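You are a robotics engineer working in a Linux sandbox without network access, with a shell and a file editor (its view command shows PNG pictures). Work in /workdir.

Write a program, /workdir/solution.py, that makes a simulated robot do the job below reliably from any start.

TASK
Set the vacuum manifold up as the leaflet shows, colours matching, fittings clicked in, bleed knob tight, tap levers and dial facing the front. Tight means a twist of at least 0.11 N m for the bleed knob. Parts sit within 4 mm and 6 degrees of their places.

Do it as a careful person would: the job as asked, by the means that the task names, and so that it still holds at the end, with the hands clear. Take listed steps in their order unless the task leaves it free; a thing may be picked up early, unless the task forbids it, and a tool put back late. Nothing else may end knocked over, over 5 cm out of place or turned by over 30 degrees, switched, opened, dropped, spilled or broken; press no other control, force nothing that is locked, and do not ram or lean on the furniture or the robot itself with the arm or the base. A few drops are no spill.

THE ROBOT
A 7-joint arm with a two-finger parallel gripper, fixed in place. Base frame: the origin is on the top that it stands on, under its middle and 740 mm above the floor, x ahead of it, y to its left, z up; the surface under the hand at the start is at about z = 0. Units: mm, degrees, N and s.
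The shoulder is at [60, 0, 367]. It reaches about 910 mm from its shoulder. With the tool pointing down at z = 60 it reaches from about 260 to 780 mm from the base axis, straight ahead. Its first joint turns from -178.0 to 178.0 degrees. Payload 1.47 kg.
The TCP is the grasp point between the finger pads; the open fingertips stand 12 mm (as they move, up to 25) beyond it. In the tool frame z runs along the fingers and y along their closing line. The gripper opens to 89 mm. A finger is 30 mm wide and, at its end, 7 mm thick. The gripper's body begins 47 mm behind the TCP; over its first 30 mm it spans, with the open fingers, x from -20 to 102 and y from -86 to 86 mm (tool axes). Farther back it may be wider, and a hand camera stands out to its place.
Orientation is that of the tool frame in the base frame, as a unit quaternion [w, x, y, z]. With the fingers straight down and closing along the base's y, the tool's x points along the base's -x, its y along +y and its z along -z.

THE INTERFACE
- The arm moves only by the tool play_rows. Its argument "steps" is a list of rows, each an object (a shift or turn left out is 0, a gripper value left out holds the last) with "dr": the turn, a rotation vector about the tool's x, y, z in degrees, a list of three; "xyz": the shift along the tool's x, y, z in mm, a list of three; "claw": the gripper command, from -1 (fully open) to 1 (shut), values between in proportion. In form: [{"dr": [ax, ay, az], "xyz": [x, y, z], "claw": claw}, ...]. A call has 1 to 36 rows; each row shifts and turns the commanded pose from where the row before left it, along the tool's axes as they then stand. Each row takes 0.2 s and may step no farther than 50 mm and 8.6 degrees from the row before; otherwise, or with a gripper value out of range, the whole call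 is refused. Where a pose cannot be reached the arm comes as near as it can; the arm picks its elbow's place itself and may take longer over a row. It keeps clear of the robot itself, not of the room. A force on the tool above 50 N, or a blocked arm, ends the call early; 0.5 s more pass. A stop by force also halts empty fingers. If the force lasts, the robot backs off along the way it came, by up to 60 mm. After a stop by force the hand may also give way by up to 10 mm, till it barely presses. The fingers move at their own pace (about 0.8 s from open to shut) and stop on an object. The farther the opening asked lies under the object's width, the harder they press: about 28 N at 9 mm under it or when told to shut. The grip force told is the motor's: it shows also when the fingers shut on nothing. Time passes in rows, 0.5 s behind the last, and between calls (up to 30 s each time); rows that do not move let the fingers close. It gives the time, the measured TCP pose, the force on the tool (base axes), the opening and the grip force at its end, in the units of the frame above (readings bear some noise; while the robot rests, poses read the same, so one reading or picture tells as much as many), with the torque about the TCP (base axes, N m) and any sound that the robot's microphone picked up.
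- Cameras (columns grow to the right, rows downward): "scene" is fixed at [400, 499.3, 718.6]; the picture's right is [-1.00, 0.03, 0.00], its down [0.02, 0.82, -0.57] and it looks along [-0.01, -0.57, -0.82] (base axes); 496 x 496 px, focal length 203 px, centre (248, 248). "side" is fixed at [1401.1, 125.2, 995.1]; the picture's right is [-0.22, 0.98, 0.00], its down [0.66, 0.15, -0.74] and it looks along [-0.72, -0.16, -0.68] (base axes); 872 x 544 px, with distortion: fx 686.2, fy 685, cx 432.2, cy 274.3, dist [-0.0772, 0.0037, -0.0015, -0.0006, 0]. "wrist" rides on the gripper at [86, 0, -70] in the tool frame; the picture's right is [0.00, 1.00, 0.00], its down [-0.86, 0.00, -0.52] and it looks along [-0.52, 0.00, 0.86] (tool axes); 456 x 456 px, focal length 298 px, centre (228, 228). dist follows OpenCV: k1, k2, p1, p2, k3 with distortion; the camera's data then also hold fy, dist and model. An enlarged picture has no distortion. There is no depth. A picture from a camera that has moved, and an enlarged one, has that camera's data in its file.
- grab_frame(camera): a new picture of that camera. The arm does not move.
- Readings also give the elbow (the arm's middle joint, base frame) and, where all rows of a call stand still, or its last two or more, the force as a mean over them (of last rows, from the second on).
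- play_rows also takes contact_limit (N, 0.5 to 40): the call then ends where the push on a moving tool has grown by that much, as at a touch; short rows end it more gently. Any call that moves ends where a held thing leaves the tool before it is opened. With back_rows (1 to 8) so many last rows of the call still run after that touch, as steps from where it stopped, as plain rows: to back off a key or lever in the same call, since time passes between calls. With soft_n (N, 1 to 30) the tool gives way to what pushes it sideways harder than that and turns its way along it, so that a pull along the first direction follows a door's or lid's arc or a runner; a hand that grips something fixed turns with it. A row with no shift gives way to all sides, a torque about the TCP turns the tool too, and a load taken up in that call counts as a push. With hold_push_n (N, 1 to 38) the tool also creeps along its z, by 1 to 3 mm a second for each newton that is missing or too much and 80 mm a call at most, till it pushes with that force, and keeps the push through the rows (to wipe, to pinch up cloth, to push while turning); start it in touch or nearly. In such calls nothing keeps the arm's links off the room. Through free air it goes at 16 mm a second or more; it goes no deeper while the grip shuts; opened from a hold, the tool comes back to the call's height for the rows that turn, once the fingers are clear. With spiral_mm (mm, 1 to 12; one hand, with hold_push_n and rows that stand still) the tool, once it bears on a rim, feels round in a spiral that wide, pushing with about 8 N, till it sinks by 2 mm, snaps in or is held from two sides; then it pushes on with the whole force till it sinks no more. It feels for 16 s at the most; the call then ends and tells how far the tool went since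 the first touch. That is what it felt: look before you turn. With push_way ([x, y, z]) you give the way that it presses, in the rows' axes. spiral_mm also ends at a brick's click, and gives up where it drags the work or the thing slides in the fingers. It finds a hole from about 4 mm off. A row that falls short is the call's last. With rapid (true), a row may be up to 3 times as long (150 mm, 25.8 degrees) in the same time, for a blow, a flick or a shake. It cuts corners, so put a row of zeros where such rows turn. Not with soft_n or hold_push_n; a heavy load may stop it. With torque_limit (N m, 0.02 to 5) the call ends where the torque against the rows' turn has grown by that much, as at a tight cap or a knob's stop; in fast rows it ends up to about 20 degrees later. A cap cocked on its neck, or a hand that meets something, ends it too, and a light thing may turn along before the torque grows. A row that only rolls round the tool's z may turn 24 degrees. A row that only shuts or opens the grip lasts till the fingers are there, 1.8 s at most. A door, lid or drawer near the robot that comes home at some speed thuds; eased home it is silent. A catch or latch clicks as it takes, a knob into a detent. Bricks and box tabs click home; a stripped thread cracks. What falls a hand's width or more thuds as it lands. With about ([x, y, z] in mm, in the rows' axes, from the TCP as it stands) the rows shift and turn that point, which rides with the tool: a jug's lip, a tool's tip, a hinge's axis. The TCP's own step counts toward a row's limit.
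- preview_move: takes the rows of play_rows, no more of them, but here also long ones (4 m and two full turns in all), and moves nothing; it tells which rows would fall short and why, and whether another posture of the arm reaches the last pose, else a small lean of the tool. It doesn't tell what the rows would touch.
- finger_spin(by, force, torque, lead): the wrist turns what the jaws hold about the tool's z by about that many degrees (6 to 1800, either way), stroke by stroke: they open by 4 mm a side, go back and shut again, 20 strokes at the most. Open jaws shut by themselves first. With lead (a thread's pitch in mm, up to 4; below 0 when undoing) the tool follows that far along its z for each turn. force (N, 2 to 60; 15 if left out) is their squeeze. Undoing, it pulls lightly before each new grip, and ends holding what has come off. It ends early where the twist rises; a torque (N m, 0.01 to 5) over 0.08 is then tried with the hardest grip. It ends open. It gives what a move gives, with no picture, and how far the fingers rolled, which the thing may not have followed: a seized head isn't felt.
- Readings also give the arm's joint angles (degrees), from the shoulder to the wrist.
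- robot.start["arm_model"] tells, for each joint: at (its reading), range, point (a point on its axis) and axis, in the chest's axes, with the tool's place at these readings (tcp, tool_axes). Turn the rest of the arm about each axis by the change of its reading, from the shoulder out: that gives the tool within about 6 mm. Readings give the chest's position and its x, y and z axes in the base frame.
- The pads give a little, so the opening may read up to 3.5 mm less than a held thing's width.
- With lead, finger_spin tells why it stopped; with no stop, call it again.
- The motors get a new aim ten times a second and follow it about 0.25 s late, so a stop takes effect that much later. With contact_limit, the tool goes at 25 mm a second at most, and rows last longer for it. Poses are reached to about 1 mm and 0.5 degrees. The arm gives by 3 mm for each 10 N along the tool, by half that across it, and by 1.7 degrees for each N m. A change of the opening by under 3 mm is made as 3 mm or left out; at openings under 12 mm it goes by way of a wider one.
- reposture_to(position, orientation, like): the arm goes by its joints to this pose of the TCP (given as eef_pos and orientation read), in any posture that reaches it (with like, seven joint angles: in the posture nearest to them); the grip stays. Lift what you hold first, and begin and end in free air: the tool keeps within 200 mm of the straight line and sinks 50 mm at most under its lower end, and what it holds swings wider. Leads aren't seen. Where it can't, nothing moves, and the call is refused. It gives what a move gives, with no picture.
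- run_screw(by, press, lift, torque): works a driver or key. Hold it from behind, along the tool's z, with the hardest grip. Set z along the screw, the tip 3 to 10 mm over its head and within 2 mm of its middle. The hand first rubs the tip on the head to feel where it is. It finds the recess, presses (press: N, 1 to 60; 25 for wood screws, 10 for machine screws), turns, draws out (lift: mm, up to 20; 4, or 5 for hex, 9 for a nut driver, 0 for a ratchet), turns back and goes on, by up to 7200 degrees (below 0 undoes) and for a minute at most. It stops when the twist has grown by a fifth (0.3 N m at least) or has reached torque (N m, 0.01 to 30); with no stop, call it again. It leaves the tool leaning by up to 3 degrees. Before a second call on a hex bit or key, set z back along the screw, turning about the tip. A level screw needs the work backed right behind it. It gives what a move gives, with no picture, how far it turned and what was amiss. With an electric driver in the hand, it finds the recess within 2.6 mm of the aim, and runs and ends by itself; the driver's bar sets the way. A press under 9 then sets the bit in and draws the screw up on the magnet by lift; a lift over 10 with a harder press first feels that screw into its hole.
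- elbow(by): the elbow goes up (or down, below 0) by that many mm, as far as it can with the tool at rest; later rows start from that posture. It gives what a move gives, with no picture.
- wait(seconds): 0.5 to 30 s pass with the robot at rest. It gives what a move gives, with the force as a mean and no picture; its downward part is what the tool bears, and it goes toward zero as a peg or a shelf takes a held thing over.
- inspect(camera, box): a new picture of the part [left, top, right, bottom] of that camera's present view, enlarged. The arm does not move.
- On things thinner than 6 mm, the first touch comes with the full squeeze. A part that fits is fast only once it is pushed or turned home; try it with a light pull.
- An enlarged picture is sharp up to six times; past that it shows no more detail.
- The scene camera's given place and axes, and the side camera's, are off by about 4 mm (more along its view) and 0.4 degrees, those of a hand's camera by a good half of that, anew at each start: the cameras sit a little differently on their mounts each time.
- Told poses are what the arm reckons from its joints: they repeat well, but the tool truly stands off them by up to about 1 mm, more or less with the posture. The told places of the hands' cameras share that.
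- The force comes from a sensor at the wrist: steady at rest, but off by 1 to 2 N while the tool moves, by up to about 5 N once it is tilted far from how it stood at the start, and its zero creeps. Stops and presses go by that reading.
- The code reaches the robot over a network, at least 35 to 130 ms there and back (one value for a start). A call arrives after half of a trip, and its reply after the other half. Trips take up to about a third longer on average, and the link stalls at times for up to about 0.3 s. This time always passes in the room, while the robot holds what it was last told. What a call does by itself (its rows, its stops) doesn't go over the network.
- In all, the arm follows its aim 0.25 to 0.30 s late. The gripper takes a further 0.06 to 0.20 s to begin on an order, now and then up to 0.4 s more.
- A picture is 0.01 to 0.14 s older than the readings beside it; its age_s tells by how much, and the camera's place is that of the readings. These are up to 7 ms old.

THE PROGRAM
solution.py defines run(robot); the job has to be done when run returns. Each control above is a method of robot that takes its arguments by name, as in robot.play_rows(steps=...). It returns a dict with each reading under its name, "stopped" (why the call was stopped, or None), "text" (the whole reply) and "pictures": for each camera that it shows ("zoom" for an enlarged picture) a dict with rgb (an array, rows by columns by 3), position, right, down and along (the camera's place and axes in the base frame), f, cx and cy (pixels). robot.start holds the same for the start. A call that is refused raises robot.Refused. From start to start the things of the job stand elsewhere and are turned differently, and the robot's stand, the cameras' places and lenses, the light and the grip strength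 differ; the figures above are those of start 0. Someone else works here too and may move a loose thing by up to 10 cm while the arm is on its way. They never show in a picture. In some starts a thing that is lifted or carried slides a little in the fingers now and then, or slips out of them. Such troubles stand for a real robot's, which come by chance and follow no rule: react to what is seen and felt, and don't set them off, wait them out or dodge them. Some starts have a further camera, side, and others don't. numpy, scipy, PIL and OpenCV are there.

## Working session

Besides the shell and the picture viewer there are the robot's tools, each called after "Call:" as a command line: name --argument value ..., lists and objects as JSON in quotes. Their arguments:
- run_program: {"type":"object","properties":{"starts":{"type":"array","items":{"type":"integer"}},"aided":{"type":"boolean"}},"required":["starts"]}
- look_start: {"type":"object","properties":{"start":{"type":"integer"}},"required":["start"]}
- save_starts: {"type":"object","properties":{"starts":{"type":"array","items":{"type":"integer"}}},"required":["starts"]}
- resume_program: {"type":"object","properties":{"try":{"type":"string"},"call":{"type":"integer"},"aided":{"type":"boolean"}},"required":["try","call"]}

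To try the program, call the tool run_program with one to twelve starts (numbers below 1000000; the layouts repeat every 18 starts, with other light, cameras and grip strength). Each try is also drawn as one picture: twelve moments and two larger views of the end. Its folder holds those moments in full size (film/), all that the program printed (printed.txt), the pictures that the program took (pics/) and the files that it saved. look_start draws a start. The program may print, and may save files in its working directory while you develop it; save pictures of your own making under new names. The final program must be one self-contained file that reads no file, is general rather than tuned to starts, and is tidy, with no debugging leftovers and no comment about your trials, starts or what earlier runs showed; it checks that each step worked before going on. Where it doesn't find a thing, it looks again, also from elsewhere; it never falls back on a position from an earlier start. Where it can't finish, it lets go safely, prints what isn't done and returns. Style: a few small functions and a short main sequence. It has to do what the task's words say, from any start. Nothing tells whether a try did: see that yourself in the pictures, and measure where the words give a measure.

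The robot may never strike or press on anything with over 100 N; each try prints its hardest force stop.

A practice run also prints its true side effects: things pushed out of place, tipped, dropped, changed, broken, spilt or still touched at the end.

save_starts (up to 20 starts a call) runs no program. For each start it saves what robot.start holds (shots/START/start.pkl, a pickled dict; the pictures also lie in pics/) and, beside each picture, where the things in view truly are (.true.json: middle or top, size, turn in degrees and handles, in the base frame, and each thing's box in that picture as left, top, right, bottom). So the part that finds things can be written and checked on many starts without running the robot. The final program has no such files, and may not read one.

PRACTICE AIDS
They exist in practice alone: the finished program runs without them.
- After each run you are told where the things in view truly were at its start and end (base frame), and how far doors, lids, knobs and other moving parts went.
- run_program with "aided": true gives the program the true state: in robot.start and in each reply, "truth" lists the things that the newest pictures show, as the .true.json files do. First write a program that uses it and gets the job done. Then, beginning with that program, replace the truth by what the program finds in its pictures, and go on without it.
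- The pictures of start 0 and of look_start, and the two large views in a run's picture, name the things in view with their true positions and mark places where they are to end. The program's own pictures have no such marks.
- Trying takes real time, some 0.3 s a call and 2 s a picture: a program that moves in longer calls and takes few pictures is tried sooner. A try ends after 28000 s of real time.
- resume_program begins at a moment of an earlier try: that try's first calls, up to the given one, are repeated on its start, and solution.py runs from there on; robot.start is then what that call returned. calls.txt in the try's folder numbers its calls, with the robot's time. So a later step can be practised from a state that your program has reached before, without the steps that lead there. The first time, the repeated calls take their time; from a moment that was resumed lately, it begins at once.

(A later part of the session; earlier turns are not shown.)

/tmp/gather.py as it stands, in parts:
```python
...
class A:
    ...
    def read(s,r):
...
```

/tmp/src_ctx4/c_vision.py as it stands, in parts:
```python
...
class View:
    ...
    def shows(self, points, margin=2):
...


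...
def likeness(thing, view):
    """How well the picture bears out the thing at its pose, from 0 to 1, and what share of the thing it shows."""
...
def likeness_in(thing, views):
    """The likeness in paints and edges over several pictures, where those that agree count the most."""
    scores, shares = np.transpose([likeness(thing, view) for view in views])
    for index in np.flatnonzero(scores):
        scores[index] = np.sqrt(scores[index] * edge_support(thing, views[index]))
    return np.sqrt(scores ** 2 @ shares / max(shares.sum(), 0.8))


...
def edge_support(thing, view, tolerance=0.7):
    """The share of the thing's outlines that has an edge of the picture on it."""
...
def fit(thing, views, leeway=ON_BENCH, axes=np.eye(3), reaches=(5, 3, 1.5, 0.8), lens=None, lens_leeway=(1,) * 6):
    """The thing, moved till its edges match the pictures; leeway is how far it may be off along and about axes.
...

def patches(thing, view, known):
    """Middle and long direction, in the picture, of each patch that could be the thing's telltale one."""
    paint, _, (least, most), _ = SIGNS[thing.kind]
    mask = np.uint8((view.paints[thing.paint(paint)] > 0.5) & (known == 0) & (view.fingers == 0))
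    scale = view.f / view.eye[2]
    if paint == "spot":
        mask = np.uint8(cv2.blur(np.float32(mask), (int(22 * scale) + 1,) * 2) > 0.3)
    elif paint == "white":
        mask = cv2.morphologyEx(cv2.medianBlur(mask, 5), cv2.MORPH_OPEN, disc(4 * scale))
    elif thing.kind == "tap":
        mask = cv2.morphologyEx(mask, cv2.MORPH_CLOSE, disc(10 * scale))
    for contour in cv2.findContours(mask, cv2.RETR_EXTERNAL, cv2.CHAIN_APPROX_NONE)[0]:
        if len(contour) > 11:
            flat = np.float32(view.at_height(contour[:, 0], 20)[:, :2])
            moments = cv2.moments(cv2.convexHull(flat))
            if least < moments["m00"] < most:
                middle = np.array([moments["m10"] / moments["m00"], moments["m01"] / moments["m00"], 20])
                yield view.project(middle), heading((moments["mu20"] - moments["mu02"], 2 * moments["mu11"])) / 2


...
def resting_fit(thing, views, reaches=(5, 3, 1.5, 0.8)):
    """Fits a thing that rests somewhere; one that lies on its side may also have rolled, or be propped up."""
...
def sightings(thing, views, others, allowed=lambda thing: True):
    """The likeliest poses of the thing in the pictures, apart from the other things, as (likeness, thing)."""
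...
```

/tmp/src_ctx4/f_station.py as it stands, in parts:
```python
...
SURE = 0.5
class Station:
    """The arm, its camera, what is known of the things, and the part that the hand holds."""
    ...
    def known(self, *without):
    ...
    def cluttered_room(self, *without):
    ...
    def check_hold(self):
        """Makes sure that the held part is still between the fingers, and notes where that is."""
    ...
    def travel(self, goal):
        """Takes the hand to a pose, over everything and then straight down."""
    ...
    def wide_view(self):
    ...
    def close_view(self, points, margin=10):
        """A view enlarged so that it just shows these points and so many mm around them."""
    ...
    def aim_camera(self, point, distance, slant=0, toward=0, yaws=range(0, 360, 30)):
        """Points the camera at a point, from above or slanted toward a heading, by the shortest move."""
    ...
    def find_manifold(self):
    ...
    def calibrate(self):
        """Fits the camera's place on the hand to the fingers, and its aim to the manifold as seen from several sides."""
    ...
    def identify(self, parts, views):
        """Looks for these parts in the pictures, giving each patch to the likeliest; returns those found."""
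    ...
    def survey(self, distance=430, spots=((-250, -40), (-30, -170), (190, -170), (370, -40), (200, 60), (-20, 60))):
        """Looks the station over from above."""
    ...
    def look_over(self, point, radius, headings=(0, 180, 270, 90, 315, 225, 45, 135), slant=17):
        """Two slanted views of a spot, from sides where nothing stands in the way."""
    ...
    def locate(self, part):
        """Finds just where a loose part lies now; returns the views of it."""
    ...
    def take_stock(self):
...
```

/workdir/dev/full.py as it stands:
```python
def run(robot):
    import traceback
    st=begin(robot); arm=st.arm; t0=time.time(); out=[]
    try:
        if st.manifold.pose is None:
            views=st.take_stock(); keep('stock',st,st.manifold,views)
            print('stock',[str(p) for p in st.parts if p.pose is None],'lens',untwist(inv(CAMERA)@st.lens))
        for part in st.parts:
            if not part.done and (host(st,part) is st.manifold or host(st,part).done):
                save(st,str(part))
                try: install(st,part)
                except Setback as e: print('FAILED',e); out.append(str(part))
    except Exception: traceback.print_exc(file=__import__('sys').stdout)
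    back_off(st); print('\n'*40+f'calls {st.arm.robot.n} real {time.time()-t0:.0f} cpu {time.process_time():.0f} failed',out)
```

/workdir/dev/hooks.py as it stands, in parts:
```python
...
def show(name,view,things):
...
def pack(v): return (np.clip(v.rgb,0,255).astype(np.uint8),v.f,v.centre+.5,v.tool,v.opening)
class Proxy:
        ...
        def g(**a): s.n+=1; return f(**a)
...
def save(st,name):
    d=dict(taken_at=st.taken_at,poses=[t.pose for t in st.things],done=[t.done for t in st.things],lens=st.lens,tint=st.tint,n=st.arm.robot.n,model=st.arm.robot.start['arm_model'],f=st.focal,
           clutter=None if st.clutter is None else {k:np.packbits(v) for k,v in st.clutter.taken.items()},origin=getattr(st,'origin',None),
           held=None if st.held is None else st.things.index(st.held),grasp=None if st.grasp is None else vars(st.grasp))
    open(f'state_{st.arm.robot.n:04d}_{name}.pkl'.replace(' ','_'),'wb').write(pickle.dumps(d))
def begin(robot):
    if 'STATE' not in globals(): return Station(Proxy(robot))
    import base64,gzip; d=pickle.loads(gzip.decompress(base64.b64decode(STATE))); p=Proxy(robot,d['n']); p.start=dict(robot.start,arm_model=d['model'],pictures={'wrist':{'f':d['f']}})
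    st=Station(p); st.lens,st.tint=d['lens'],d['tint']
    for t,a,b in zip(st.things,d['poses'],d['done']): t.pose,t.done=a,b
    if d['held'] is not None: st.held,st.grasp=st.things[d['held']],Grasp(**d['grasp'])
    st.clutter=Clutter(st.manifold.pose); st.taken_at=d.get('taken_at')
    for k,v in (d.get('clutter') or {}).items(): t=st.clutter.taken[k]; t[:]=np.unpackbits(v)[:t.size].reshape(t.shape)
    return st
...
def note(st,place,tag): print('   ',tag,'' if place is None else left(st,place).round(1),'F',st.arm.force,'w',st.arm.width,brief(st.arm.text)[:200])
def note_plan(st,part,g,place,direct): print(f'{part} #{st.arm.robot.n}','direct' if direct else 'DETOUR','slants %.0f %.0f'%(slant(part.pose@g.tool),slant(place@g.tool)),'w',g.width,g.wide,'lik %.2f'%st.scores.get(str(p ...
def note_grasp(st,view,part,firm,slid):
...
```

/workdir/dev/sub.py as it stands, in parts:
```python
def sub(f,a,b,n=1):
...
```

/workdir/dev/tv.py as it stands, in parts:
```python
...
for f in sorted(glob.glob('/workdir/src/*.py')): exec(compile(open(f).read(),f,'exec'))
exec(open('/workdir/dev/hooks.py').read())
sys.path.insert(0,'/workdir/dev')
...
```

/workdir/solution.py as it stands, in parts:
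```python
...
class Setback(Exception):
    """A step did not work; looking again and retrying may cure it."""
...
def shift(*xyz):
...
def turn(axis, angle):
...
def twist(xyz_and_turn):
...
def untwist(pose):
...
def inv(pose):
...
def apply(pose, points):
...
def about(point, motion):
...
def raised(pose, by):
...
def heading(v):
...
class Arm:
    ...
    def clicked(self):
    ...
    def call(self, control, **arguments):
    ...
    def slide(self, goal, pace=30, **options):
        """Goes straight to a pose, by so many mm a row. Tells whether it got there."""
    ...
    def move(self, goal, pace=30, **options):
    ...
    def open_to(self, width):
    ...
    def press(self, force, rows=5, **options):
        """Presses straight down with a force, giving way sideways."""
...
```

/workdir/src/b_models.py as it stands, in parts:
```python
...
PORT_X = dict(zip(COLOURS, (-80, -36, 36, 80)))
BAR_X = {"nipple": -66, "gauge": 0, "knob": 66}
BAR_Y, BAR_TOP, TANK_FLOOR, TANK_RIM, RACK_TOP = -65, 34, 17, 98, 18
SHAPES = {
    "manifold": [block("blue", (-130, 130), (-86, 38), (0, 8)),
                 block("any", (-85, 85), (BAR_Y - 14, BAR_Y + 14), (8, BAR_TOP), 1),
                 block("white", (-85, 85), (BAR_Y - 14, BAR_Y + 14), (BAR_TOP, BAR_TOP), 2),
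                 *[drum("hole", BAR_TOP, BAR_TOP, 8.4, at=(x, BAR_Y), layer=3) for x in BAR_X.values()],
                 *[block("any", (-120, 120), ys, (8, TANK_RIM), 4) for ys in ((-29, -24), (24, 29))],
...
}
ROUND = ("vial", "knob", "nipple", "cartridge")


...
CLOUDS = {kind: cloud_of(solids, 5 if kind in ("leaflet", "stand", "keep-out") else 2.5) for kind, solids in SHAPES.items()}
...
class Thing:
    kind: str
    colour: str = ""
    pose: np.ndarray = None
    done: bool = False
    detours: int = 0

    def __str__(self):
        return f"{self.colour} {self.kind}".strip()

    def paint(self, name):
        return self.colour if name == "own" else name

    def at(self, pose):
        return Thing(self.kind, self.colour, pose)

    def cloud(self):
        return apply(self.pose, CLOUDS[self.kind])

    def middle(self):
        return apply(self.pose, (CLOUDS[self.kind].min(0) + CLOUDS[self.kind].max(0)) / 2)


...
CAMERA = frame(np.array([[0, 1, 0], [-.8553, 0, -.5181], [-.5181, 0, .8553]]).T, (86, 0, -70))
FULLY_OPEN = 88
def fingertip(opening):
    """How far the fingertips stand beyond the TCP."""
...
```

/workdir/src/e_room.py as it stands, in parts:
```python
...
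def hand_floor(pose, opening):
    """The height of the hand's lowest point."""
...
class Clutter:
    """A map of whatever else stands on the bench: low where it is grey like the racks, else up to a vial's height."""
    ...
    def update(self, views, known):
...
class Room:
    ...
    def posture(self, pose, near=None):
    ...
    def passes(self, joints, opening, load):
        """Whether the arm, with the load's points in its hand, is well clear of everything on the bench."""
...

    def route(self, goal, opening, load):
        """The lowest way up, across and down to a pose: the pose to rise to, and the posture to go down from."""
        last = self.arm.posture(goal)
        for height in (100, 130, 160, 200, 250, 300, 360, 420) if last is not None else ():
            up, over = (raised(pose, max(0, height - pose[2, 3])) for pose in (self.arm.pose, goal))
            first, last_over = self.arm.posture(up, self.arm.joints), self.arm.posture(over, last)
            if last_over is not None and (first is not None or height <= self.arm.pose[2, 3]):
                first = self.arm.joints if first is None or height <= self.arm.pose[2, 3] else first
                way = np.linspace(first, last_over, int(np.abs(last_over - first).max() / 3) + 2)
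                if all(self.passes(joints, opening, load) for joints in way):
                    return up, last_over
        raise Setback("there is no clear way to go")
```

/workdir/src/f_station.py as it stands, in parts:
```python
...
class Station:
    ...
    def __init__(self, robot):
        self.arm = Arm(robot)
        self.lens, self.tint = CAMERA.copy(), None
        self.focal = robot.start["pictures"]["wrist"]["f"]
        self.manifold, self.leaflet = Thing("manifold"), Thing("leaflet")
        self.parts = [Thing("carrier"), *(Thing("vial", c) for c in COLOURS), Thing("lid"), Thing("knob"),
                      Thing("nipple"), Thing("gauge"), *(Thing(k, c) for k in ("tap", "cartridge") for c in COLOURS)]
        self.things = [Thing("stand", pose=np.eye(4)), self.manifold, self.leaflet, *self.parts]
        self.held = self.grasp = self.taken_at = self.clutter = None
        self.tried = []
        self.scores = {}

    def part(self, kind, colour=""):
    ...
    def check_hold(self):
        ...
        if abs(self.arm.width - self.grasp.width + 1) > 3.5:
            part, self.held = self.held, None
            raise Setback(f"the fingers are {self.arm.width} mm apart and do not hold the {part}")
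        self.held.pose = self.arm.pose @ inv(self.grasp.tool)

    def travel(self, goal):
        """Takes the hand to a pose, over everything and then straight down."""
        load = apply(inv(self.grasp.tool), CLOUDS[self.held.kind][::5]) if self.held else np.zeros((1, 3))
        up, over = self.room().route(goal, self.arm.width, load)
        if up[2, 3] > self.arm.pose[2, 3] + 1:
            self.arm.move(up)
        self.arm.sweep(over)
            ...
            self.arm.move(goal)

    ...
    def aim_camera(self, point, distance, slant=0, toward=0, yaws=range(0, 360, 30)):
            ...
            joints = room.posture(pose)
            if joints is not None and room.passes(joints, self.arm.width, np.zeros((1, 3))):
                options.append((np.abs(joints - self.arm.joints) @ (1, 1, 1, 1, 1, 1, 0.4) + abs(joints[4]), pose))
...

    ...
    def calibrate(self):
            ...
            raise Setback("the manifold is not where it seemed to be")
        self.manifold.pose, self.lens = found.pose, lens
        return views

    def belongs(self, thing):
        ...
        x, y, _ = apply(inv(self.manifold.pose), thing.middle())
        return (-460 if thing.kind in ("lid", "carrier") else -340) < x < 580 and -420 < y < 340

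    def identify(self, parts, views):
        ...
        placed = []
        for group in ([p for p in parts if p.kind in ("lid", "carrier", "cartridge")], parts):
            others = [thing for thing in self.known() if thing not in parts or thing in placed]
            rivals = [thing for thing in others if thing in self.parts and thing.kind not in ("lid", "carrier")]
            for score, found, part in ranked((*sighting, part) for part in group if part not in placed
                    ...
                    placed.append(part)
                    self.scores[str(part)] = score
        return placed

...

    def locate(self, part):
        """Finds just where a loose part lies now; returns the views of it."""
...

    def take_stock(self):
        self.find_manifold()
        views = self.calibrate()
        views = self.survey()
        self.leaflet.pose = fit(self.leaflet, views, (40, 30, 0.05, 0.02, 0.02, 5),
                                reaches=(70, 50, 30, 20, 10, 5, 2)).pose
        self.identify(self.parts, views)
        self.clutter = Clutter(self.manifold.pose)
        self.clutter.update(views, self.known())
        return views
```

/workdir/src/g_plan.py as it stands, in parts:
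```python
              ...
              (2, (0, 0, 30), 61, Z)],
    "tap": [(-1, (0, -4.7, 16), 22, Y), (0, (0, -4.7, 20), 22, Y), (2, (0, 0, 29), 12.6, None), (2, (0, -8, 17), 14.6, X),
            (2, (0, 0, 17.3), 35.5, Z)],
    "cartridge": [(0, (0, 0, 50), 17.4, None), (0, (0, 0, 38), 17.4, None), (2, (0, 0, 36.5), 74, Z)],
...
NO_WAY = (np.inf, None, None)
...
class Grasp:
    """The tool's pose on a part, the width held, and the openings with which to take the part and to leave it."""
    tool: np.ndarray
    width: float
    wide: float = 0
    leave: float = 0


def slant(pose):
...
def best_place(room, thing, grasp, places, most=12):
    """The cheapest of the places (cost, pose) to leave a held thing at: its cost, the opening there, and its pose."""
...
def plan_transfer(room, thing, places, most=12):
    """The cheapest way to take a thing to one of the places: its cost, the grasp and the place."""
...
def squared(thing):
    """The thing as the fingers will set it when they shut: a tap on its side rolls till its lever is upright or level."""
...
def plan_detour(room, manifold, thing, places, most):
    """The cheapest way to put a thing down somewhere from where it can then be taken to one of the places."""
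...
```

Call:
resume_program --try "029_start10" --call 417

```text
start 10: the program ran to its end; ended at 616 s after 44 calls; force stops 0; side effects: none; picture: runs/034_start10/film.png
truly, at the start (base frame, mm): vial carrier middle [95.0, 314.0, 38.0], turned 86.0 degrees; manifold lid middle [209.0, 236.0, 22.0], turned 90.0 degrees; red vial middle [377.0, 379.0, 30.0], turned -71.0 degrees; yellow vial middle [624.0, 375.0, 30.0], turned -143.0 degrees; green vial middle [511.0, 389.0, 30.0], turned -71.0 degrees; blue vial middle [618.0, -4.0, 30.0], turned -177.0 degrees; red tap middle [650.0, 311.0, 28.0], turned 0.0 degrees; red cartridge middle [557.0, 112.0, 9.0], turned 107.0 degrees; yellow tap middle [650.0, 259.0, 28.0], turned 0.0 degrees; yellow cartridge middle [697.0, 376.0, 9.0], turned -157.0 degrees; green tap middle [650.0, 207.0, 28.0], turned 0.0 degrees; green cartridge middle [690.0, 127.0, 9.0], turned 120.0 degrees; blue tap middle [650.0, 155.0, 28.0], turned 0.0 degrees; blue cartridge middle [440.0, 381.0, 9.0], turned 156.0 degrees; brass hose nipple middle [518.0, 345.0, 8.0], turned 149.0 degrees; small dial gauge middle [647.0, 93.0, 11.0], turned 68.0 degrees
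truly, at the end (base frame, mm): vial carrier middle [399.0, 283.0, 55.0], turned 180.0 degrees; manifold lid middle [400.0, 283.0, 99.0], turned 0.0 degrees; red vial middle [479.0, 283.0, 51.0], turned 73.0 degrees; yellow vial middle [437.0, 283.0, 51.0], turned 158.0 degrees; green vial middle [363.0, 283.0, 51.0], turned -34.0 degrees; blue vial middle [319.0, 283.0, 51.0], turned -109.0 degrees; red tap middle [650.0, 311.0, 28.0], turned 0.0 degrees; red cartridge middle [557.0, 112.0, 9.0], turned 107.0 degrees; yellow tap middle [650.0, 259.0, 28.0], turned 0.0 degrees; yellow cartridge middle [697.0, 376.0, 9.0], turned -157.0 degrees; green tap middle [650.0, 207.0, 28.0], turned 0.0 degrees; green cartridge middle [690.0, 127.0, 9.0], turned 120.0 degrees; blue tap middle [650.0, 155.0, 28.0], turned 0.0 degrees; blue cartridge middle [440.0, 381.0, 9.0], turned 156.0 degrees; brass hose nipple middle [518.0, 345.0, 8.0], turned 149.0 degrees; small dial gauge middle [647.0, 93.0, 11.0], turned 68.0 degrees
(-10, 0) [-4.28 -3.13 14.96] [-0.6 -1.   1.5] | pressed [-2.2  -3.34 14.56] [-0.1 -0.9  3.8] 26.8 
(10, 0) [ 1.6  -4.81 13.97] [ 0.1 -1.5  0.6] | pressed [ 1.91 -5.06 14.06] [-1.3 -4.   3.9] 26.8 
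(0, 6) [ 3.81 -5.35 14.76] [ 0.  -0.8  0.9] | pressed [ 4.62 -5.11 13.87] [-0.2 -1.3  4.8] 26.8 
(0, 0) [ 4.91 -7.27 14.45] [-0.1 -0.6  1.3] | pressed [ 5.39 -6.88 14.06] [-1.3 -0.8  4.4] 26.8 
(-10, 0) [ 1.57 -7.74 14.75] [-0.3 -1.6  2.1] | pressed [ 1.69 -7.5  14.65] [-1.1 -1.9  4. ] 26.8 
(0, 0) [ 1.86 -7.91 14.85] [-1.1 -2.5  3.1] | pressed [ 2.25 -7.48 14.46] [-2.1 -1.2  5.8] 26.8 
[ 2.93 -0.66 12.67  9.41  1.26 -0.02]
```

```bash
cd /workdir
python3 - <<'E'
exec(open('/workdir/dev/sub.py').read())
# models
sub('b_models.py','''    done: bool = False
    detours: int = 0
''','''    done: bool = False
    square: bool = True
    detours: int = 0
''')
sub('g_plan.py','''(2, (0, -8, 17), 14.6, X),
            (2, (0, 0, 17.3), 35.5, Z)],''','''(2, (0, -8, 17), 14.6, X),
            (2, (0, 0, 17.3), 35.5, Z), (2.5, (0, 0, 32), 12.6, None), (4, (0, -18.3, 16), 14.6, X)],''')
# vision: in-hand fit
sub('c_vision.py','''def patches(thing, view, known):''','''def fit_in_hand(thing, view):
    """The held thing as the picture shows it: where it was taken, unless it has clearly slid or turned on the pads."""
    view.colour_blind = True
    pads, options = view.tool @ shift(0, 0, 13), []
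    firm = fit(thing, [view], (0.1, 0.05, 0.1, 0.05, 0.05, 0.05), pads[:3, :3], (1.5, 0.8))
    for angle, aside in itertools.product(range(-18, 19, 6), (-4, 0, 4)):
        slid = thing.at(shift(aside * view.pose[:3, 1]) @ pads @ turn(Y, angle) @ inv(pads) @ thing.pose)
        slid = fit(slid, [view], (1, 0.05, 1, 0.3, 2, 0.5), pads[:3, :3], (3, 1.5, 0.8))
        change = untwist(inv(pads) @ slid.pose @ inv(thing.pose) @ pads) / (5, 5, 5, 10, 10, 10)
        options.append((edge_support(slid, view, 0.25) - 0.02 * change @ change, slid))
    merit, slid = ranked(options)[0]
    return slid if merit > 1.1 * edge_support(firm, view, 0.25) + 0.02 else thing


def patches(thing, view, known):''')
# room
sub('e_room.py','''    def route(self, goal, opening, load):''','''    def way_out(self, opening, load):
        """The nearest pose, level with the hand, from which its load can be lifted past the robot's plate."""
        plate = SHAPES["keep-out"][0].rings[0, :, :2]
        for distance, angle in itertools.product(range(0, 130, 10), range(0, 360, 30)):
            way = [shift(k * turn(Z, angle)[:3, 0]) @ self.arm.pose for k in range(0, distance + 1, 5)]
            footprint = apply(way[-1], load)[:, :2]
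            if not ((footprint > plate.min(0)) & (footprint < plate.max(0))).all(1).any():
                poses = way[1:] + [raised(way[-1], height) for height in range(10, 100, 10)]
                if not distance or all(self.gap(pose, opening) > 0.5 and self.distance(apply(pose, load), 3) >= 3
                                       and self.posture(pose, self.arm.joints) is not None for pose in poses):
                    return way[-1]
        raise Setback("there is no way out from under the robot's plate")

    def route(self, goal, opening, load):''')
# station
s=open('src/f_station.py').read()
s=s.replace('''        self.held = self.grasp = self.taken_at = self.clutter = None
''','''        self.held = self.grasp = self.taken_from = self.clutter = None
''')
s=s.replace('''            part, self.held = self.held, None
            raise Setback(f"the fingers are {self.arm.width} mm apart and do not hold the {part}")
        self.held.pose = self.arm.pose @ inv(self.grasp.tool)
''','''            part, self.held = self.held, None
            part.pose = shift(self.arm.pose[:3, 3] * (1, 1, 0) - part.middle() * (1, 1, 0) - part.cloud()[:, 2].min() * Z) @ part.pose
            raise Setback(f"the fingers are {self.arm.width} mm apart and do not hold the {part}")
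        self.held.pose = self.arm.pose @ inv(self.grasp.tool)

    def load(self, sways=(0,)):
        """The held part's points in the tool frame, with these turns on the pads."""
        points = apply(inv(self.grasp.tool), CLOUDS[self.held.kind][::5]) if self.held else np.zeros((1, 3))
        return np.concatenate([apply(about((0, 0, 13), turn(Y, angle)), points) for angle in sways])
''')
s=s.replace('''        load = apply(inv(self.grasp.tool), CLOUDS[self.held.kind][::5]) if self.held else np.zeros((1, 3))
        up, over = self.room().route(goal, self.arm.width, load)
''','''        up, over = self.room().route(goal, self.arm.width, self.load((0, 12, -12)))
''')
s=s.replace('room.passes(joints, self.arm.width, np.zeros((1, 3)))','room.passes(joints, self.arm.width, self.load())')
a=s.index('    def locate(self, part):'); b=s.index('    def take_stock(self):')
s=s[:a]+'''    def examine(self, part):
        """Finds just how a loose part lies, near where it is thought to be; returns the views of it, if it is there."""
        for _ in range(3 if part.pose is not None else 0):
            before = part.middle()
            views = self.look_over(before, 160 if part.kind in LARGE else 105)
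            if not self.identify([part], views):
                break
            if np.linalg.norm(part.middle() - before) < 25:
                self.clutter.update(views, self.known())
                return views
        return []

    def search(self, part):
        """Looks for a part all over the station, starting where it was last; returns the views of it."""
        spots = list(apply(self.manifold.pose, [(x, y, 0) for x in range(-280, 500, 180) for y in (-200, 50)]))
        if part.pose is not None:
            last = part.middle()
            spots = [last] + sorted(spots, key=lambda spot: np.linalg.norm(spot - last))
        for spot in spots:
            part.pose = None
            if self.aim_camera(spot, 420 if part.kind in LARGE else 340) and self.identify([part], [self.wide_view()]):
                if views := self.examine(part):
                    return views
        part.pose = None
        raise Setback(f"the {part} is nowhere to be seen")

'''+'''    def take_stock(self):
        """Finds the manifold, the leaflet, the parts and whatever else is in the way."""
        self.find_manifold()
        self.calibrate()
        views = self.survey()
        self.leaflet.pose = fit(self.leaflet, views, (40, 30, 0.05, 0.02, 0.02, 5),
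                                reaches=(70, 50, 30, 20, 10, 5, 2)).pose
        self.identify(self.parts, views)
        self.clutter = Clutter(self.manifold.pose)
        self.clutter.update(views, self.known())
        note_stock(self, views)
'''
s=s.replace('''        self.manifold.pose, self.lens = found.pose, lens
        return views
''','''        self.manifold.pose, self.lens = found.pose, lens
''')
s=s.replace('thing.kind in ("lid", "carrier")','thing.kind in LARGE').replace('thing.kind not in ("lid", "carrier")','thing.kind not in LARGE').replace('("lid", "carrier", "cartridge")','(*LARGE, "cartridge")')
s=s.replace('''                    self.scores[str(part)] = score
''','''                    note_score(part, score)
''').replace("        self.scores = {}\n","")
open('src/f_station.py','w').write(s)
sub('b_models.py','ROUND = ("vial", "knob", "nipple", "cartridge")\n','ROUND, LARGE = ("vial", "knob", "nipple", "cartridge"), ("carrier", "lid")\n')

open('src/h_seats.py','w').write('''
# ---------------------------------------------------------------- where the parts belong

# For each kind: what takes it, the height of its foot there when it is home, and how far the foot is then sunk in.
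SEATS = {
    "carrier": ("manifold", TANK_FLOOR, TANK_RIM - TANK_FLOOR),
    "vial": ("carrier", 4, 28),
    "lid": ("manifold", TANK_RIM - 21, 21),
    "knob": ("manifold", BAR_TOP - 7, 7),
    "nipple": ("manifold", BAR_TOP - 12, 12),
    "gauge": ("manifold", BAR_TOP - 11, 11),
    "tap": ("lid", 43 - 8, 8),
    "cartridge": ("tap", 35 - 8, 8),
}
DROP_IN = ("carrier", "vial", "lid")
# The parts that have to face the front: how far down the fingertips go to turn them, and the width there.
FLATS = {"gauge": ((0, 0, 50), 22), "tap": ((0, -4.7, 12), 22)}


def host(station, part):
    kind = SEATS[part.kind][0]
    return station.manifold if kind == "manifold" else station.part(kind, part.colour)


def seat(station, part):
    """The part's pose when it is home."""
    base = host(station, part)
    x, y = (BAR_X[part.kind], BAR_Y) if part.kind in BAR_X else (0, 0)
    if part.kind in ("vial", "tap"):
        x = PORT_X[part.colour]
    pose = base.pose if base is station.manifold or base.done else seat(station, base)
    return pose @ shift(x, y, SEATS[part.kind][1])


def places(station, part):
    """The poses in which to put the part in, with a cost where it would have to be turned afterwards."""
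    angles = {"lid": [0], "carrier": [0, 180]}.get(part.kind, range(0, 360, 15))
    return [(5 * (angle != 0 and part.kind in FLATS), seat(station, part) @ turn(Z, angle)) for angle in angles]


def offset(station, part):
    """How far the part is from its seat: along x, y and z, and about them."""
    return untwist(inv(seat(station, part)) @ part.pose)


def in_hole(station, part):
    return part.pose is not None and (np.abs(offset(station, part)[:3]) < (5, 5, 9)).all()


def move_with_fittings(station, thing, pose):
    for part in station.parts:
        if host(station, part) is thing and in_hole(station, part):
            move_with_fittings(station, part, pose @ inv(thing.pose) @ part.pose)
    thing.pose = pose


def follow_manifold(station):
    """Looks for the manifold around its last place."""
    manifold = station.manifold
    if station.aim_camera(apply(manifold.pose, (0, BAR_Y, 0)), 520):
        for score, found in sightings(manifold, [station.wide_view()], [])[:1]:
            if score > SURE:
                move_with_fittings(station, manifold, found.pose)


def sight_hole(station, part):
    """Measures where the part's hole is now: the lid and the carrier have play, and the manifold stands loose."""
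    base = station.part("lid") if part.kind == "cartridge" else host(station, part)
    hole = apply(seat(station, part), (0, 0, SEATS[part.kind][2]))
    if part.kind in LARGE:
        hole = apply(base.pose, (0, BAR_Y, BAR_TOP))
    station.arm.open_to(FULLY_OPEN)
    views = station.look_over(hole, 85, (0, 180, 270, 90), 10)
    found = fit(base, views, (3, 3, 0.05, 0.02, 0.02, 1), reaches=(8, 5, 3, 1.5, 0.8)) if views else base
    note_host(station, base, found, views)
    if likeness_in(found, views) < 0.35:
        follow_manifold(station)
        raise Setback(f"the {base} is not where it was")
    move_with_fittings(station, base, found.pose)


def look_at_seat(station, part):
    """Looks for the part in its hole, and notes just how it stands; returns the views of it, if it is there."""
    home = part.at(seat(station, part))
    station.arm.open_to(FULLY_OPEN)
    sides = ((0, 180, 270, 90), 10) if part.kind in DROP_IN else ((225, 315, 270, 180, 0), 40)
    views = station.look_over(home.middle(), 140 if part.kind in LARGE else 60, *sides)
    options = [home.at(raised(home.pose, 5 * (part.kind == "knob" and not part.done)) @ turn(Z, angle))
               for angle in range(0, 360, 15 if part.kind in FLATS else 360)]
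    leeway = (4, 4, 3, 1, 1, 2 if part.kind in LARGE else 8 if part.kind in FLATS else 0.1)
    fitted = [fit(option, views, leeway) for _, option in ranked((likeness_in(o, views), o) for o in options)[:3] if views]
    for score, found in ranked((likeness_in(option, views), option) for option in fitted)[:1]:
        note_seen(station, part, found, views)
        if score > 0.42:
            part.pose = found.pose
            return views
    return []
''')

open('src/i_steps.py','w').write('''
# ---------------------------------------------------------------- taking and leaving

def hover(station, part, grasp):
    station.arm.open_to(grasp.wide)
    pose = part.pose @ grasp.tool
    station.travel(raised(pose, max(50, 95 - hand_floor(pose, grasp.wide))))


def grip(station, part, grasp):
    """Goes down onto a part from just above it and shuts the fingers on it."""
    arm, pose = station.arm, part.pose @ grasp.tool
    station.tried.append(pose)
    arm.move(raised(pose, 12), 10, contact_limit=8)
    arm.move(pose, 3, contact_limit=8)
    arm.open_to(0)
    if abs(arm.width - grasp.width + 1) > 3.5:
        arm.open_to(grasp.wide)
        raise Setback(f"the fingers did not shut on the {part} as they should")
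    grasp.tool = grasp.first = grasp.tool @ twist(untwist(inv(pose) @ arm.pose) * (1, 0, 1, 0, 1, 0))
    station.held, station.grasp, station.taken_from = part, grasp, part.pose


def pick(station, part, grasp, views):
    """Takes a loose part and lifts it till it is free to go."""
    arm = station.arm
    hover(station, part, grasp)
    view = station.close_view(part.cloud())
    found = resting_fit(part, views + [view], (3, 1.5, 0.8))
    note_hover(station, found, view)
    if likeness_in(found, [view]) < 0.4 and view.shows(found.cloud()).mean() > 0.5:
        raise Setback(f"the {part} has moved")
    part.pose = found.pose
    grip(station, part, grasp)
    arm.move(raised(arm.pose, 15), 5)
    way = (station.cluttered_room().way_out(arm.width, station.load()) - arm.pose)[:3, 3]
    if way.any():
        arm.move(shift(way) @ arm.pose, 5, contact_limit=8)
        station.taken_from = shift(way) @ station.taken_from


def has_slid(station):
    """Sees how the part sits in the fingers now, and tells whether that has changed much."""
    station.check_hold()
    grasp, view = station.grasp, station.close_view(station.held.cloud())
    before = station.held.at(view.tool @ inv(grasp.tool))
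    found = fit_in_hand(before, view)
    note_grasp(station, view, before, found)
    grasp.tool = inv(found.pose) @ view.tool
    return np.abs(untwist(inv(before.pose) @ found.pose)).max() > 2


def bring_over(station, place, height):
    """Brings the held part well above a place, and tells whether it is still held as it was."""
    station.travel(raised(place @ station.grasp.tool, max(height + 30, 110 - place[2, 3])))
    return not has_slid(station)


def release(station):
    arm = station.arm
    arm.open_to(station.grasp.leave)
    station.held = None
    arm.move(raised(arm.pose, 20), 5)
    arm.move(raised(arm.pose, 40))


def put_down(station, place):
    """Puts the held part down on the bench."""
    arm, grasp, pose = station.arm, station.grasp, station.arm.pose
    if np.linalg.norm((pose - place @ grasp.tool)[:2, 3]) > 3 or pose[2, 3] > (place @ grasp.tool)[2, 3] + 20:
        bring_over(station, place, 20)
        pose, room = place @ grasp.tool, station.cluttered_room()
        if hand_floor(pose, grasp.width) < 0.8 or room.gap(pose, grasp.leave) < 0.5 or room.posture(pose) is None:
            pose = place @ grasp.first
        station.travel(raised(pose, 110))
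        arm.move(raised(pose, 30), 15)
    arm.slide(raised(arm.pose, (place @ grasp.first - arm.pose)[2, 3] - 8), 3, contact_limit=4)
    station.check_hold()
    release(station)


def back_off(station):
    """After a setback: puts a part that is still held back where it came from, and lifts the hand clear."""
    arm = station.arm
    with suppress(Setback):
        if station.held:
            station.check_hold()
            station.grasp.leave = station.grasp.wide
            if arm.pose[2, 3] > (station.taken_from @ station.grasp.first)[2, 3] + 20:
                arm.slide(raised(arm.pose, 25), 4, contact_limit=10)
            put_down(station, station.taken_from)
    with suppress(Setback):
        if station.held:
            arm.slide(raised(arm.pose, -hand_floor(arm.pose, arm.width)), 4, contact_limit=4)
            station.held.pose = arm.pose @ inv(station.grasp.tool)
            release(station)
    with suppress(Setback):
        arm.move(raised(arm.pose, np.clip(110 - hand_floor(arm.pose, arm.width), 40, 110)), 10)
        arm.open_to(FULLY_OPEN)


# ---------------------------------------------------------------- putting in

def carry(station, place):
    """Brings the held part over its hole. If it slides in the fingers, the hand may have to stand another way there."""
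    part, grasp = station.held, station.grasp
    for _ in range(4):
        if bring_over(station, place, SEATS[part.kind][2]):
            return place
        _, leave, place = best_place(station.cluttered_room(), part, grasp, places(station, part))
        if place is None:
            break
        grasp.leave = leave
    raise Setback(f"the {part} has slid too far in the fingers")


def lower(station, place):
    """Lowers the held part till it touches something, and returns its height above the place."""
    arm = station.arm
    station.check_hold()
    height = station.held.pose[2, 3] - place[2, 3]
    if arm.slide(raised(arm.pose, -height - 7), 2 + max(height, 0) // 12, contact_limit=4):
        raise Setback(f"there is nothing under the {station.held}")
    station.check_hold()
    note(station, place, "down")
    return station.held.pose[2, 3] - place[2, 3]


def probe(station, place, aside):
    """Lifts the held part clear of its hole's rim, and lowers it so much beside the place."""
    arm, goal = station.arm, raised(place @ station.grasp.tool, SEATS[station.held.kind][2] + 5)
    if arm.pose[2, 3] < goal[2, 3]:
        arm.move(raised(arm.pose, (goal - arm.pose)[2, 3]), 3, contact_limit=8)
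    arm.move(shift(aside) @ goal, 5, contact_limit=7)
    return lower(station, place)


def work_in(arm):
    """Presses a tight fit together, harder only once it gives way. Tells whether it has sunk in."""
    top = arm.pose[2, 3]
    for force in (8, 13, 18, 24):
        if not arm.clicked() and (force < 20 or arm.pose[2, 3] < top - 2):
            arm.press(force, 10, soft_n=1.5)
            note_press(force, arm.pose[2, 3] - top)
    sunk = arm.pose[2, 3] < top - 2
    arm.press(1, 8, soft_n=1.5)
    return sunk or arm.clicked()


def insert(station, place):
    """Puts the held part into its hole, trying round about if it lands on the rim."""
    arm, part = station.arm, station.held
    place = carry(station, place)
    note_state(station, f"{part} over")
    enough = min(0.55 * SEATS[part.kind][2], 8)
    if part.kind == "knob":
        enough = probe(station, place, -11 * station.manifold.pose[:3, 0]) - 0.8
    arm.heard.clear()
    for number in range(13):
        left = probe(station, place, 0.95 * number ** 0.5 * turn(Z, 137.5 * number)[:3, 0])
        if part.kind == "cartridge":
            if work_in(arm):
                break
        elif left > 2.5:
            arm.press(6, 10, soft_n=1)
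            arm.press(1, soft_n=1)
            left = lower(station, place)
        if left < enough:
            break
        if number % 4 == 1:
            arm.move(raised(arm.pose, SEATS[part.kind][2] + 10 - left), 3, contact_limit=8)
            place = carry(station, place)
    else:
        raise Setback(f"the {part} does not go in")
    release(station)
    facing = np.abs(untwist(inv(seat(station, part)) @ place)).max() < 1
    part.pose = place if part.kind in FLATS else seat(station, part)
    part.square = part.kind not in FLATS or (facing and station.grasp.width == FLATS[part.kind][1])
    part.done = part.kind in DROP_IN or arm.clicked()


def plan(station, part, aside):
    """The grasp with which to move a part, where to, and whether that is its hole rather than a stop on the way."""
    room, goals = station.cluttered_room(part), places(station, part)
    cost, grasp, place = NO_WAY if aside else plan_transfer(room, part, goals)
    if cost > 5.5 + 5 * (part.kind in FLATS) and part.detours < 3:
        _, way_round, stop = plan_detour(room, station.manifold, part, goals, min(cost + 2, 22))
        if way_round:
            return way_round, stop, False
    return grasp, place, True


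def make_room(station, part):
    """Moves the loose part that lies nearest to this one out of the way."""
    tree = cKDTree(part.cloud())
    near = [(-tree.query(other.cloud())[0].min() - 25 * other.detours, other) for other in station.known(part)
            if other in station.parts and not in_hole(station, other)]
    if not near or ranked(near)[0][0] < -70:
        raise Setback(f"the fingers cannot get at the {part}")
    other = ranked(near)[0][1]
    other.detours += 1
    bring(station, other, aside=True)


def bring(station, part, aside=False):
    """Takes a loose part to its hole, or else to where it can be gripped better."""
    if not aside:
        sight_hole(station, part)
    views = station.examine(part) or look_at_seat(station, part) or station.search(part)
    part.done, part.square = False, part.kind not in FLATS
    if in_hole(station, part):
        return
    part.pose = squared(part).pose
    grasp, place, direct = plan(station, part, aside)
    if grasp is None:
        return None if aside else make_room(station, part)
    note_plan(station, part, grasp, place, direct)
    pick(station, part, grasp, views)
    if direct:
        insert(station, place)
    else:
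        put_down(station, place)
        part.detours += 1
    station.tried.pop()


# ---------------------------------------------------------------- making fast

def from_above(station, part, tip, opening, yaws, turns=(0,)):
    """The tool's best pose on a part in its hole, pointing down with its tip at a spot, with room for some turns."""
    room, options = station.room(part), []
    for yaw in yaws:
        tool = shift(tip) @ turn(Z, yaw) @ turn(Y, 180) @ shift(0, 0, -fingertip(opening))
        poses = [part.pose @ turn(Z, angle) @ tool for angle in turns]
        first = room.posture(poses[0])
        if first is not None and room.posture(poses[-1], first) is not None:
            gap = min(room.gap(pose, opening, 10) for pose in poses)
            if gap > 0.5:
                options.append((gap - abs(first[6] - station.arm.joints[6]) / 200, tool))
    if not options:
        raise Setback(f"the fingers cannot get at the {part}")
    return ranked(options)[0][1]


def check_standing(station, part):
    if not look_at_seat(station, part):
        part.pose, part.done = None, False
        raise Setback(f"the {part} is not seen in its hole")


def turn_to_front(station, part):
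    """Grips a fitting that stands in its hole by its flat faces, and turns it."""
    check_standing(station, part)
    arm, (tip, width) = station.arm, FLATS[part.kind]
    askew = heading((inv(seat(station, part)) @ part.pose)[:3, 0])
    back = np.clip(-askew, -100, 100)
    part.pose = seat(station, part) @ shift(0, 0, 1.5 * (not part.done)) @ turn(Z, askew)
    goal = part.pose @ turn(Z, back)
    tool = from_above(station, part, tip, width + 10, (0, 180), np.linspace(0, back, 13))
    grasp = Grasp(tool, width, width + 20, width + 10)
    hover(station, part, grasp)
    grip(station, part, grasp)
    station.held = None
    turned = all(arm.slide(goal @ tool, contact_limit=15, torque_limit=0.5) for _ in range(2))
    note(station, goal, "turned")
    release(station)
    part.pose, part.square = goal, turned and back == -askew
    station.tried.pop()


def push_home(station, part):
    """Presses a part into its hole with the shut fingertips, no harder than it takes to click."""
    arm, points = station.arm, CLOUDS[part.kind]
    top = points[np.linalg.norm(points[:, :2], axis=1) < 10, 2].max()
    pose = part.pose @ from_above(station, part, (0, 0, top), 0, range(0, 360, 30))
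    arm.open_to(0)
    station.travel(raised(pose, 60))
    arm.move(raised(pose, 14), 10, contact_limit=6)
    arm.heard.clear()
    if arm.slide(raised(pose, -6), 2, contact_limit=4) or arm.pose[2, 3] > pose[2, 3] + 8:
        part.pose = None
        raise Setback(f"the {part} does not stand in its hole")
    for force in (10, 20, 28, 34, 38, 38):
        if not part.done:
            arm.press(force, 7, soft_n=2)
            part.done = arm.clicked() or part.kind in DROP_IN
            note_press(force, (arm.pose - pose)[2, 3])
    part.done = part.done or (arm.pose - pose)[2, 3] < 1
    arm.press(1, 8, soft_n=2)
    arm.move(raised(arm.pose, 50), 10)


def tighten(station, knob):
    """Screws the knob in by short strokes, for which the hand has room beside the tank."""
    arm = station.arm
    knob.pose = seat(station, knob)
    pose = knob.pose @ from_above(station, knob, (0, 0, 18), 42, (90, 270), (-20, 20))
    arm.open_to(42)
    station.travel(raised(pose, 70))
    arm.move(raised(pose, 4), 6, contact_limit=8)
    for stroke in range(70):
        arm.move(raised(pose, max(4 - stroke / 9, 0)) @ turn(Z, -20), contact_limit=10)
        arm.call("finger_spin", by=40, force=15, torque=0.15, lead=1)
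        if "torque asked for" in arm.text:
            knob.done = True
            note(station, None, f"tight after {stroke}")
            break
    arm.move(pose, contact_limit=10)
    arm.move(raised(pose, 70), 10)
    if not knob.done:
        knob.pose = None
        raise Setback("the knob does not get tight")


def confirm(station, part):
    """Looks whether the part is home and faces the front; where it does not, that step is to be done again."""
    if part.kind == "vial":
        return True
    check_standing(station, part)
    off = offset(station, part)
    part.square = part.kind not in FLATS or abs(off[5]) < 5
    part.done = off[2] < 3
    if part.done and part.square:
        part.pose = seat(station, part) @ twist(off * (1, 1, 0, 0, 0, 1) * (part.kind in LARGE))
    return part.done and part.square


# ---------------------------------------------------------------- the job

def advance(station, part):
    """Does the next thing that the part needs. Tells whether it is finished."""
    if not in_hole(station, part):
        bring(station, part)
    elif not part.square:
        turn_to_front(station, part)
    elif not part.done:
        (tighten if part.kind == "knob" else push_home)(station, part)
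    else:
        return confirm(station, part)
    return False


def persist(station, step, *arguments, tries=14):
    """Repeats a step till it tells that it is finished, backing off after each setback."""
    for _ in range(tries):
        try:
            if step(station, *arguments):
                return True
        except Setback as setback:
            print(f"Trying again: {setback}.")
            back_off(station)
    return False


def run(robot):
    station = Station(robot)
    to_do = list(station.parts)
    if persist(station, Station.take_stock, tries=3):
        while to_do and persist(station, advance, to_do[0]):
            to_do.pop(0)
    back_off(station)
    print("Not done: " + ", ".join(map(str, to_do)) if to_do else "The manifold is set up.")
''')
import os; os.remove('src/h_steps.py')
sub('f_station.py','        note_stock(self, views)\n','        note_stock(self, views)\n        return True\n')
sub('g_plan.py','''    """The tool's pose on a part, the width held, and the openings with which to take the part and to leave it."""
    tool: np.ndarray
    width: float
    wide: float = 0
    leave: float = 0
''','''    """The tool's pose on a part, the width held, the openings to take and to leave it with, and the pose before any slip."""
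    tool: np.ndarray
    width: float
    wide: float = 0
    leave: float = 0
    first: np.ndarray = None
''')
sub('c_vision.py','''    scores, shares = np.transpose([likeness(thing, view) for view in views])
''','''    scores, shares = np.reshape([likeness(thing, view) for view in views], (-1, 2)).T.astype(float)
''')
# hooks
h=open('dev/hooks.py').read()
h=h.replace("taken_at=st.taken_at,","taken_from=st.taken_from,bias=st.arm.bias,square=[t.square for t in st.things],").replace("st.taken_at=d.get('taken_at')","st.taken_from=d.get('taken_from'); st.arm.bias=d.get('bias',np.zeros(3)); st.arm.note(robot.start)\n    for t,q in zip(st.things,d.get('square',[])): t.square=q")
h=h[:h.index('def note_plan')]+'''SCORES={}
def note_score(part,score): SCORES[str(part)]=score
def note_plan(st,part,g,place,direct): print(f'{part} #{st.arm.robot.n}','direct' if direct else 'DETOUR','slants %.0f %.0f'%(slant(part.pose@g.tool),slant(place@g.tool)),'w',g.width,g.wide,'lik %.2f'%SCORES.get(str(part),0),'at',apply(inv(st.manifold.pose),part.middle()).round())
def note_grasp(st,view,part,found):
    T=view.tool; print('    held %.2f'%edge_support(part,view,.25),'' if found is part else 'SLID %s %.2f'%(np.r_[T[:3,:3].T@(found.pose-part.pose)[:3,3],untwist(inv(T)@found.pose@inv(part.pose)@T)[4]][[0,2,3]].round(1),edge_support(found,view,.25)))
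    show(f'{part} held',view,[found]); keep('held',st,part,[view])
def note_seen(st,part,found,views):
    print('    seen',untwist(inv(seat(st,part))@found.pose).round(1),'lik %.2f'%likeness_in(found,views),len(views))
    for v in views: show(f'{part} seen',v,[found])
    keep('seen',st,found,views)
def keep(tag,st,part,views):
    pickle.dump(dict(kind=part.kind,colour=part.colour,pose=part.pose,lens=st.lens,tint=st.tint,views=[pack(v) for v in views],poses=[t.pose for t in st.things]),open(f'k{st.arm.robot.n:04d}_{tag}_{part}.pkl'.replace(' ','_'),'wb'))
def note_host(st,base,found,views):
    print('  host',base,untwist(inv(base.pose)@found.pose)[[0,1,5]].round(1),'lik %.2f'%likeness_in(found,views),len(views)); keep('host',st,base,views)
def note_hover(st,found,view):
    print('    hover lik %.2f shown %.2f'%(likeness_in(found,[view]),view.shows(found.cloud()).mean())); show(f'{found} hover',view,[found]); keep('hover',st,found,[view])
def note_press(force,dz): print('      press',force,round(dz,1))
def note_state(st,name): save(st,name)
def note_stock(st,views):
    keep('stock',st,st.manifold,views); print('stock missing',[str(p) for p in st.parts if p.pose is None],'lens',untwist(inv(CAMERA)@st.lens))
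'''
open('dev/hooks.py','w').write(h)
open('dev/full.py','w').write('''def run(robot):
    import traceback
    st=begin(robot); t0=time.time(); out=[]; setbacks=[]
    global back_off
    plain=back_off
    def back_off(s): setbacks.append(s.arm.robot.n); print('  (setback at #%d)'%s.arm.robot.n); plain(s)
    try:
        if st.manifold.pose is None: persist(st,Station.take_stock,tries=3)
        for part in st.parts:
            if not part.done and (host(st,part) is st.manifold or host(st,part).done) and str(part) not in globals().get('SKIP',()):
                save(st,str(part))
                if not persist(st,advance,part,tries=10): print('FAILED',part); out.append(str(part)); part.done=False
                if str(part)==globals().get('STOP') or len(out)>1: break
    except Exception: traceback.print_exc(file=__import__('sys').stdout); out.append('CRASH')
    plain(st); print('\\n'*40+f'calls {st.arm.robot.n} real {time.time()-t0:.0f} cpu {time.process_time():.0f} setbacks {len(setbacks)} failed',out)
''')
E
dev/state.sh runs/029_start10/state_0391_knob.pkl; dev/build.sh dev/hooks.py /tmp/state.py dev/full.py; python3 -m pyflakes solution.py 2>&1 | head
```

```text
runs/029_start10/state_0391_knob.pkl
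1789 solution.py
python3.13: No module named pyflakes
```

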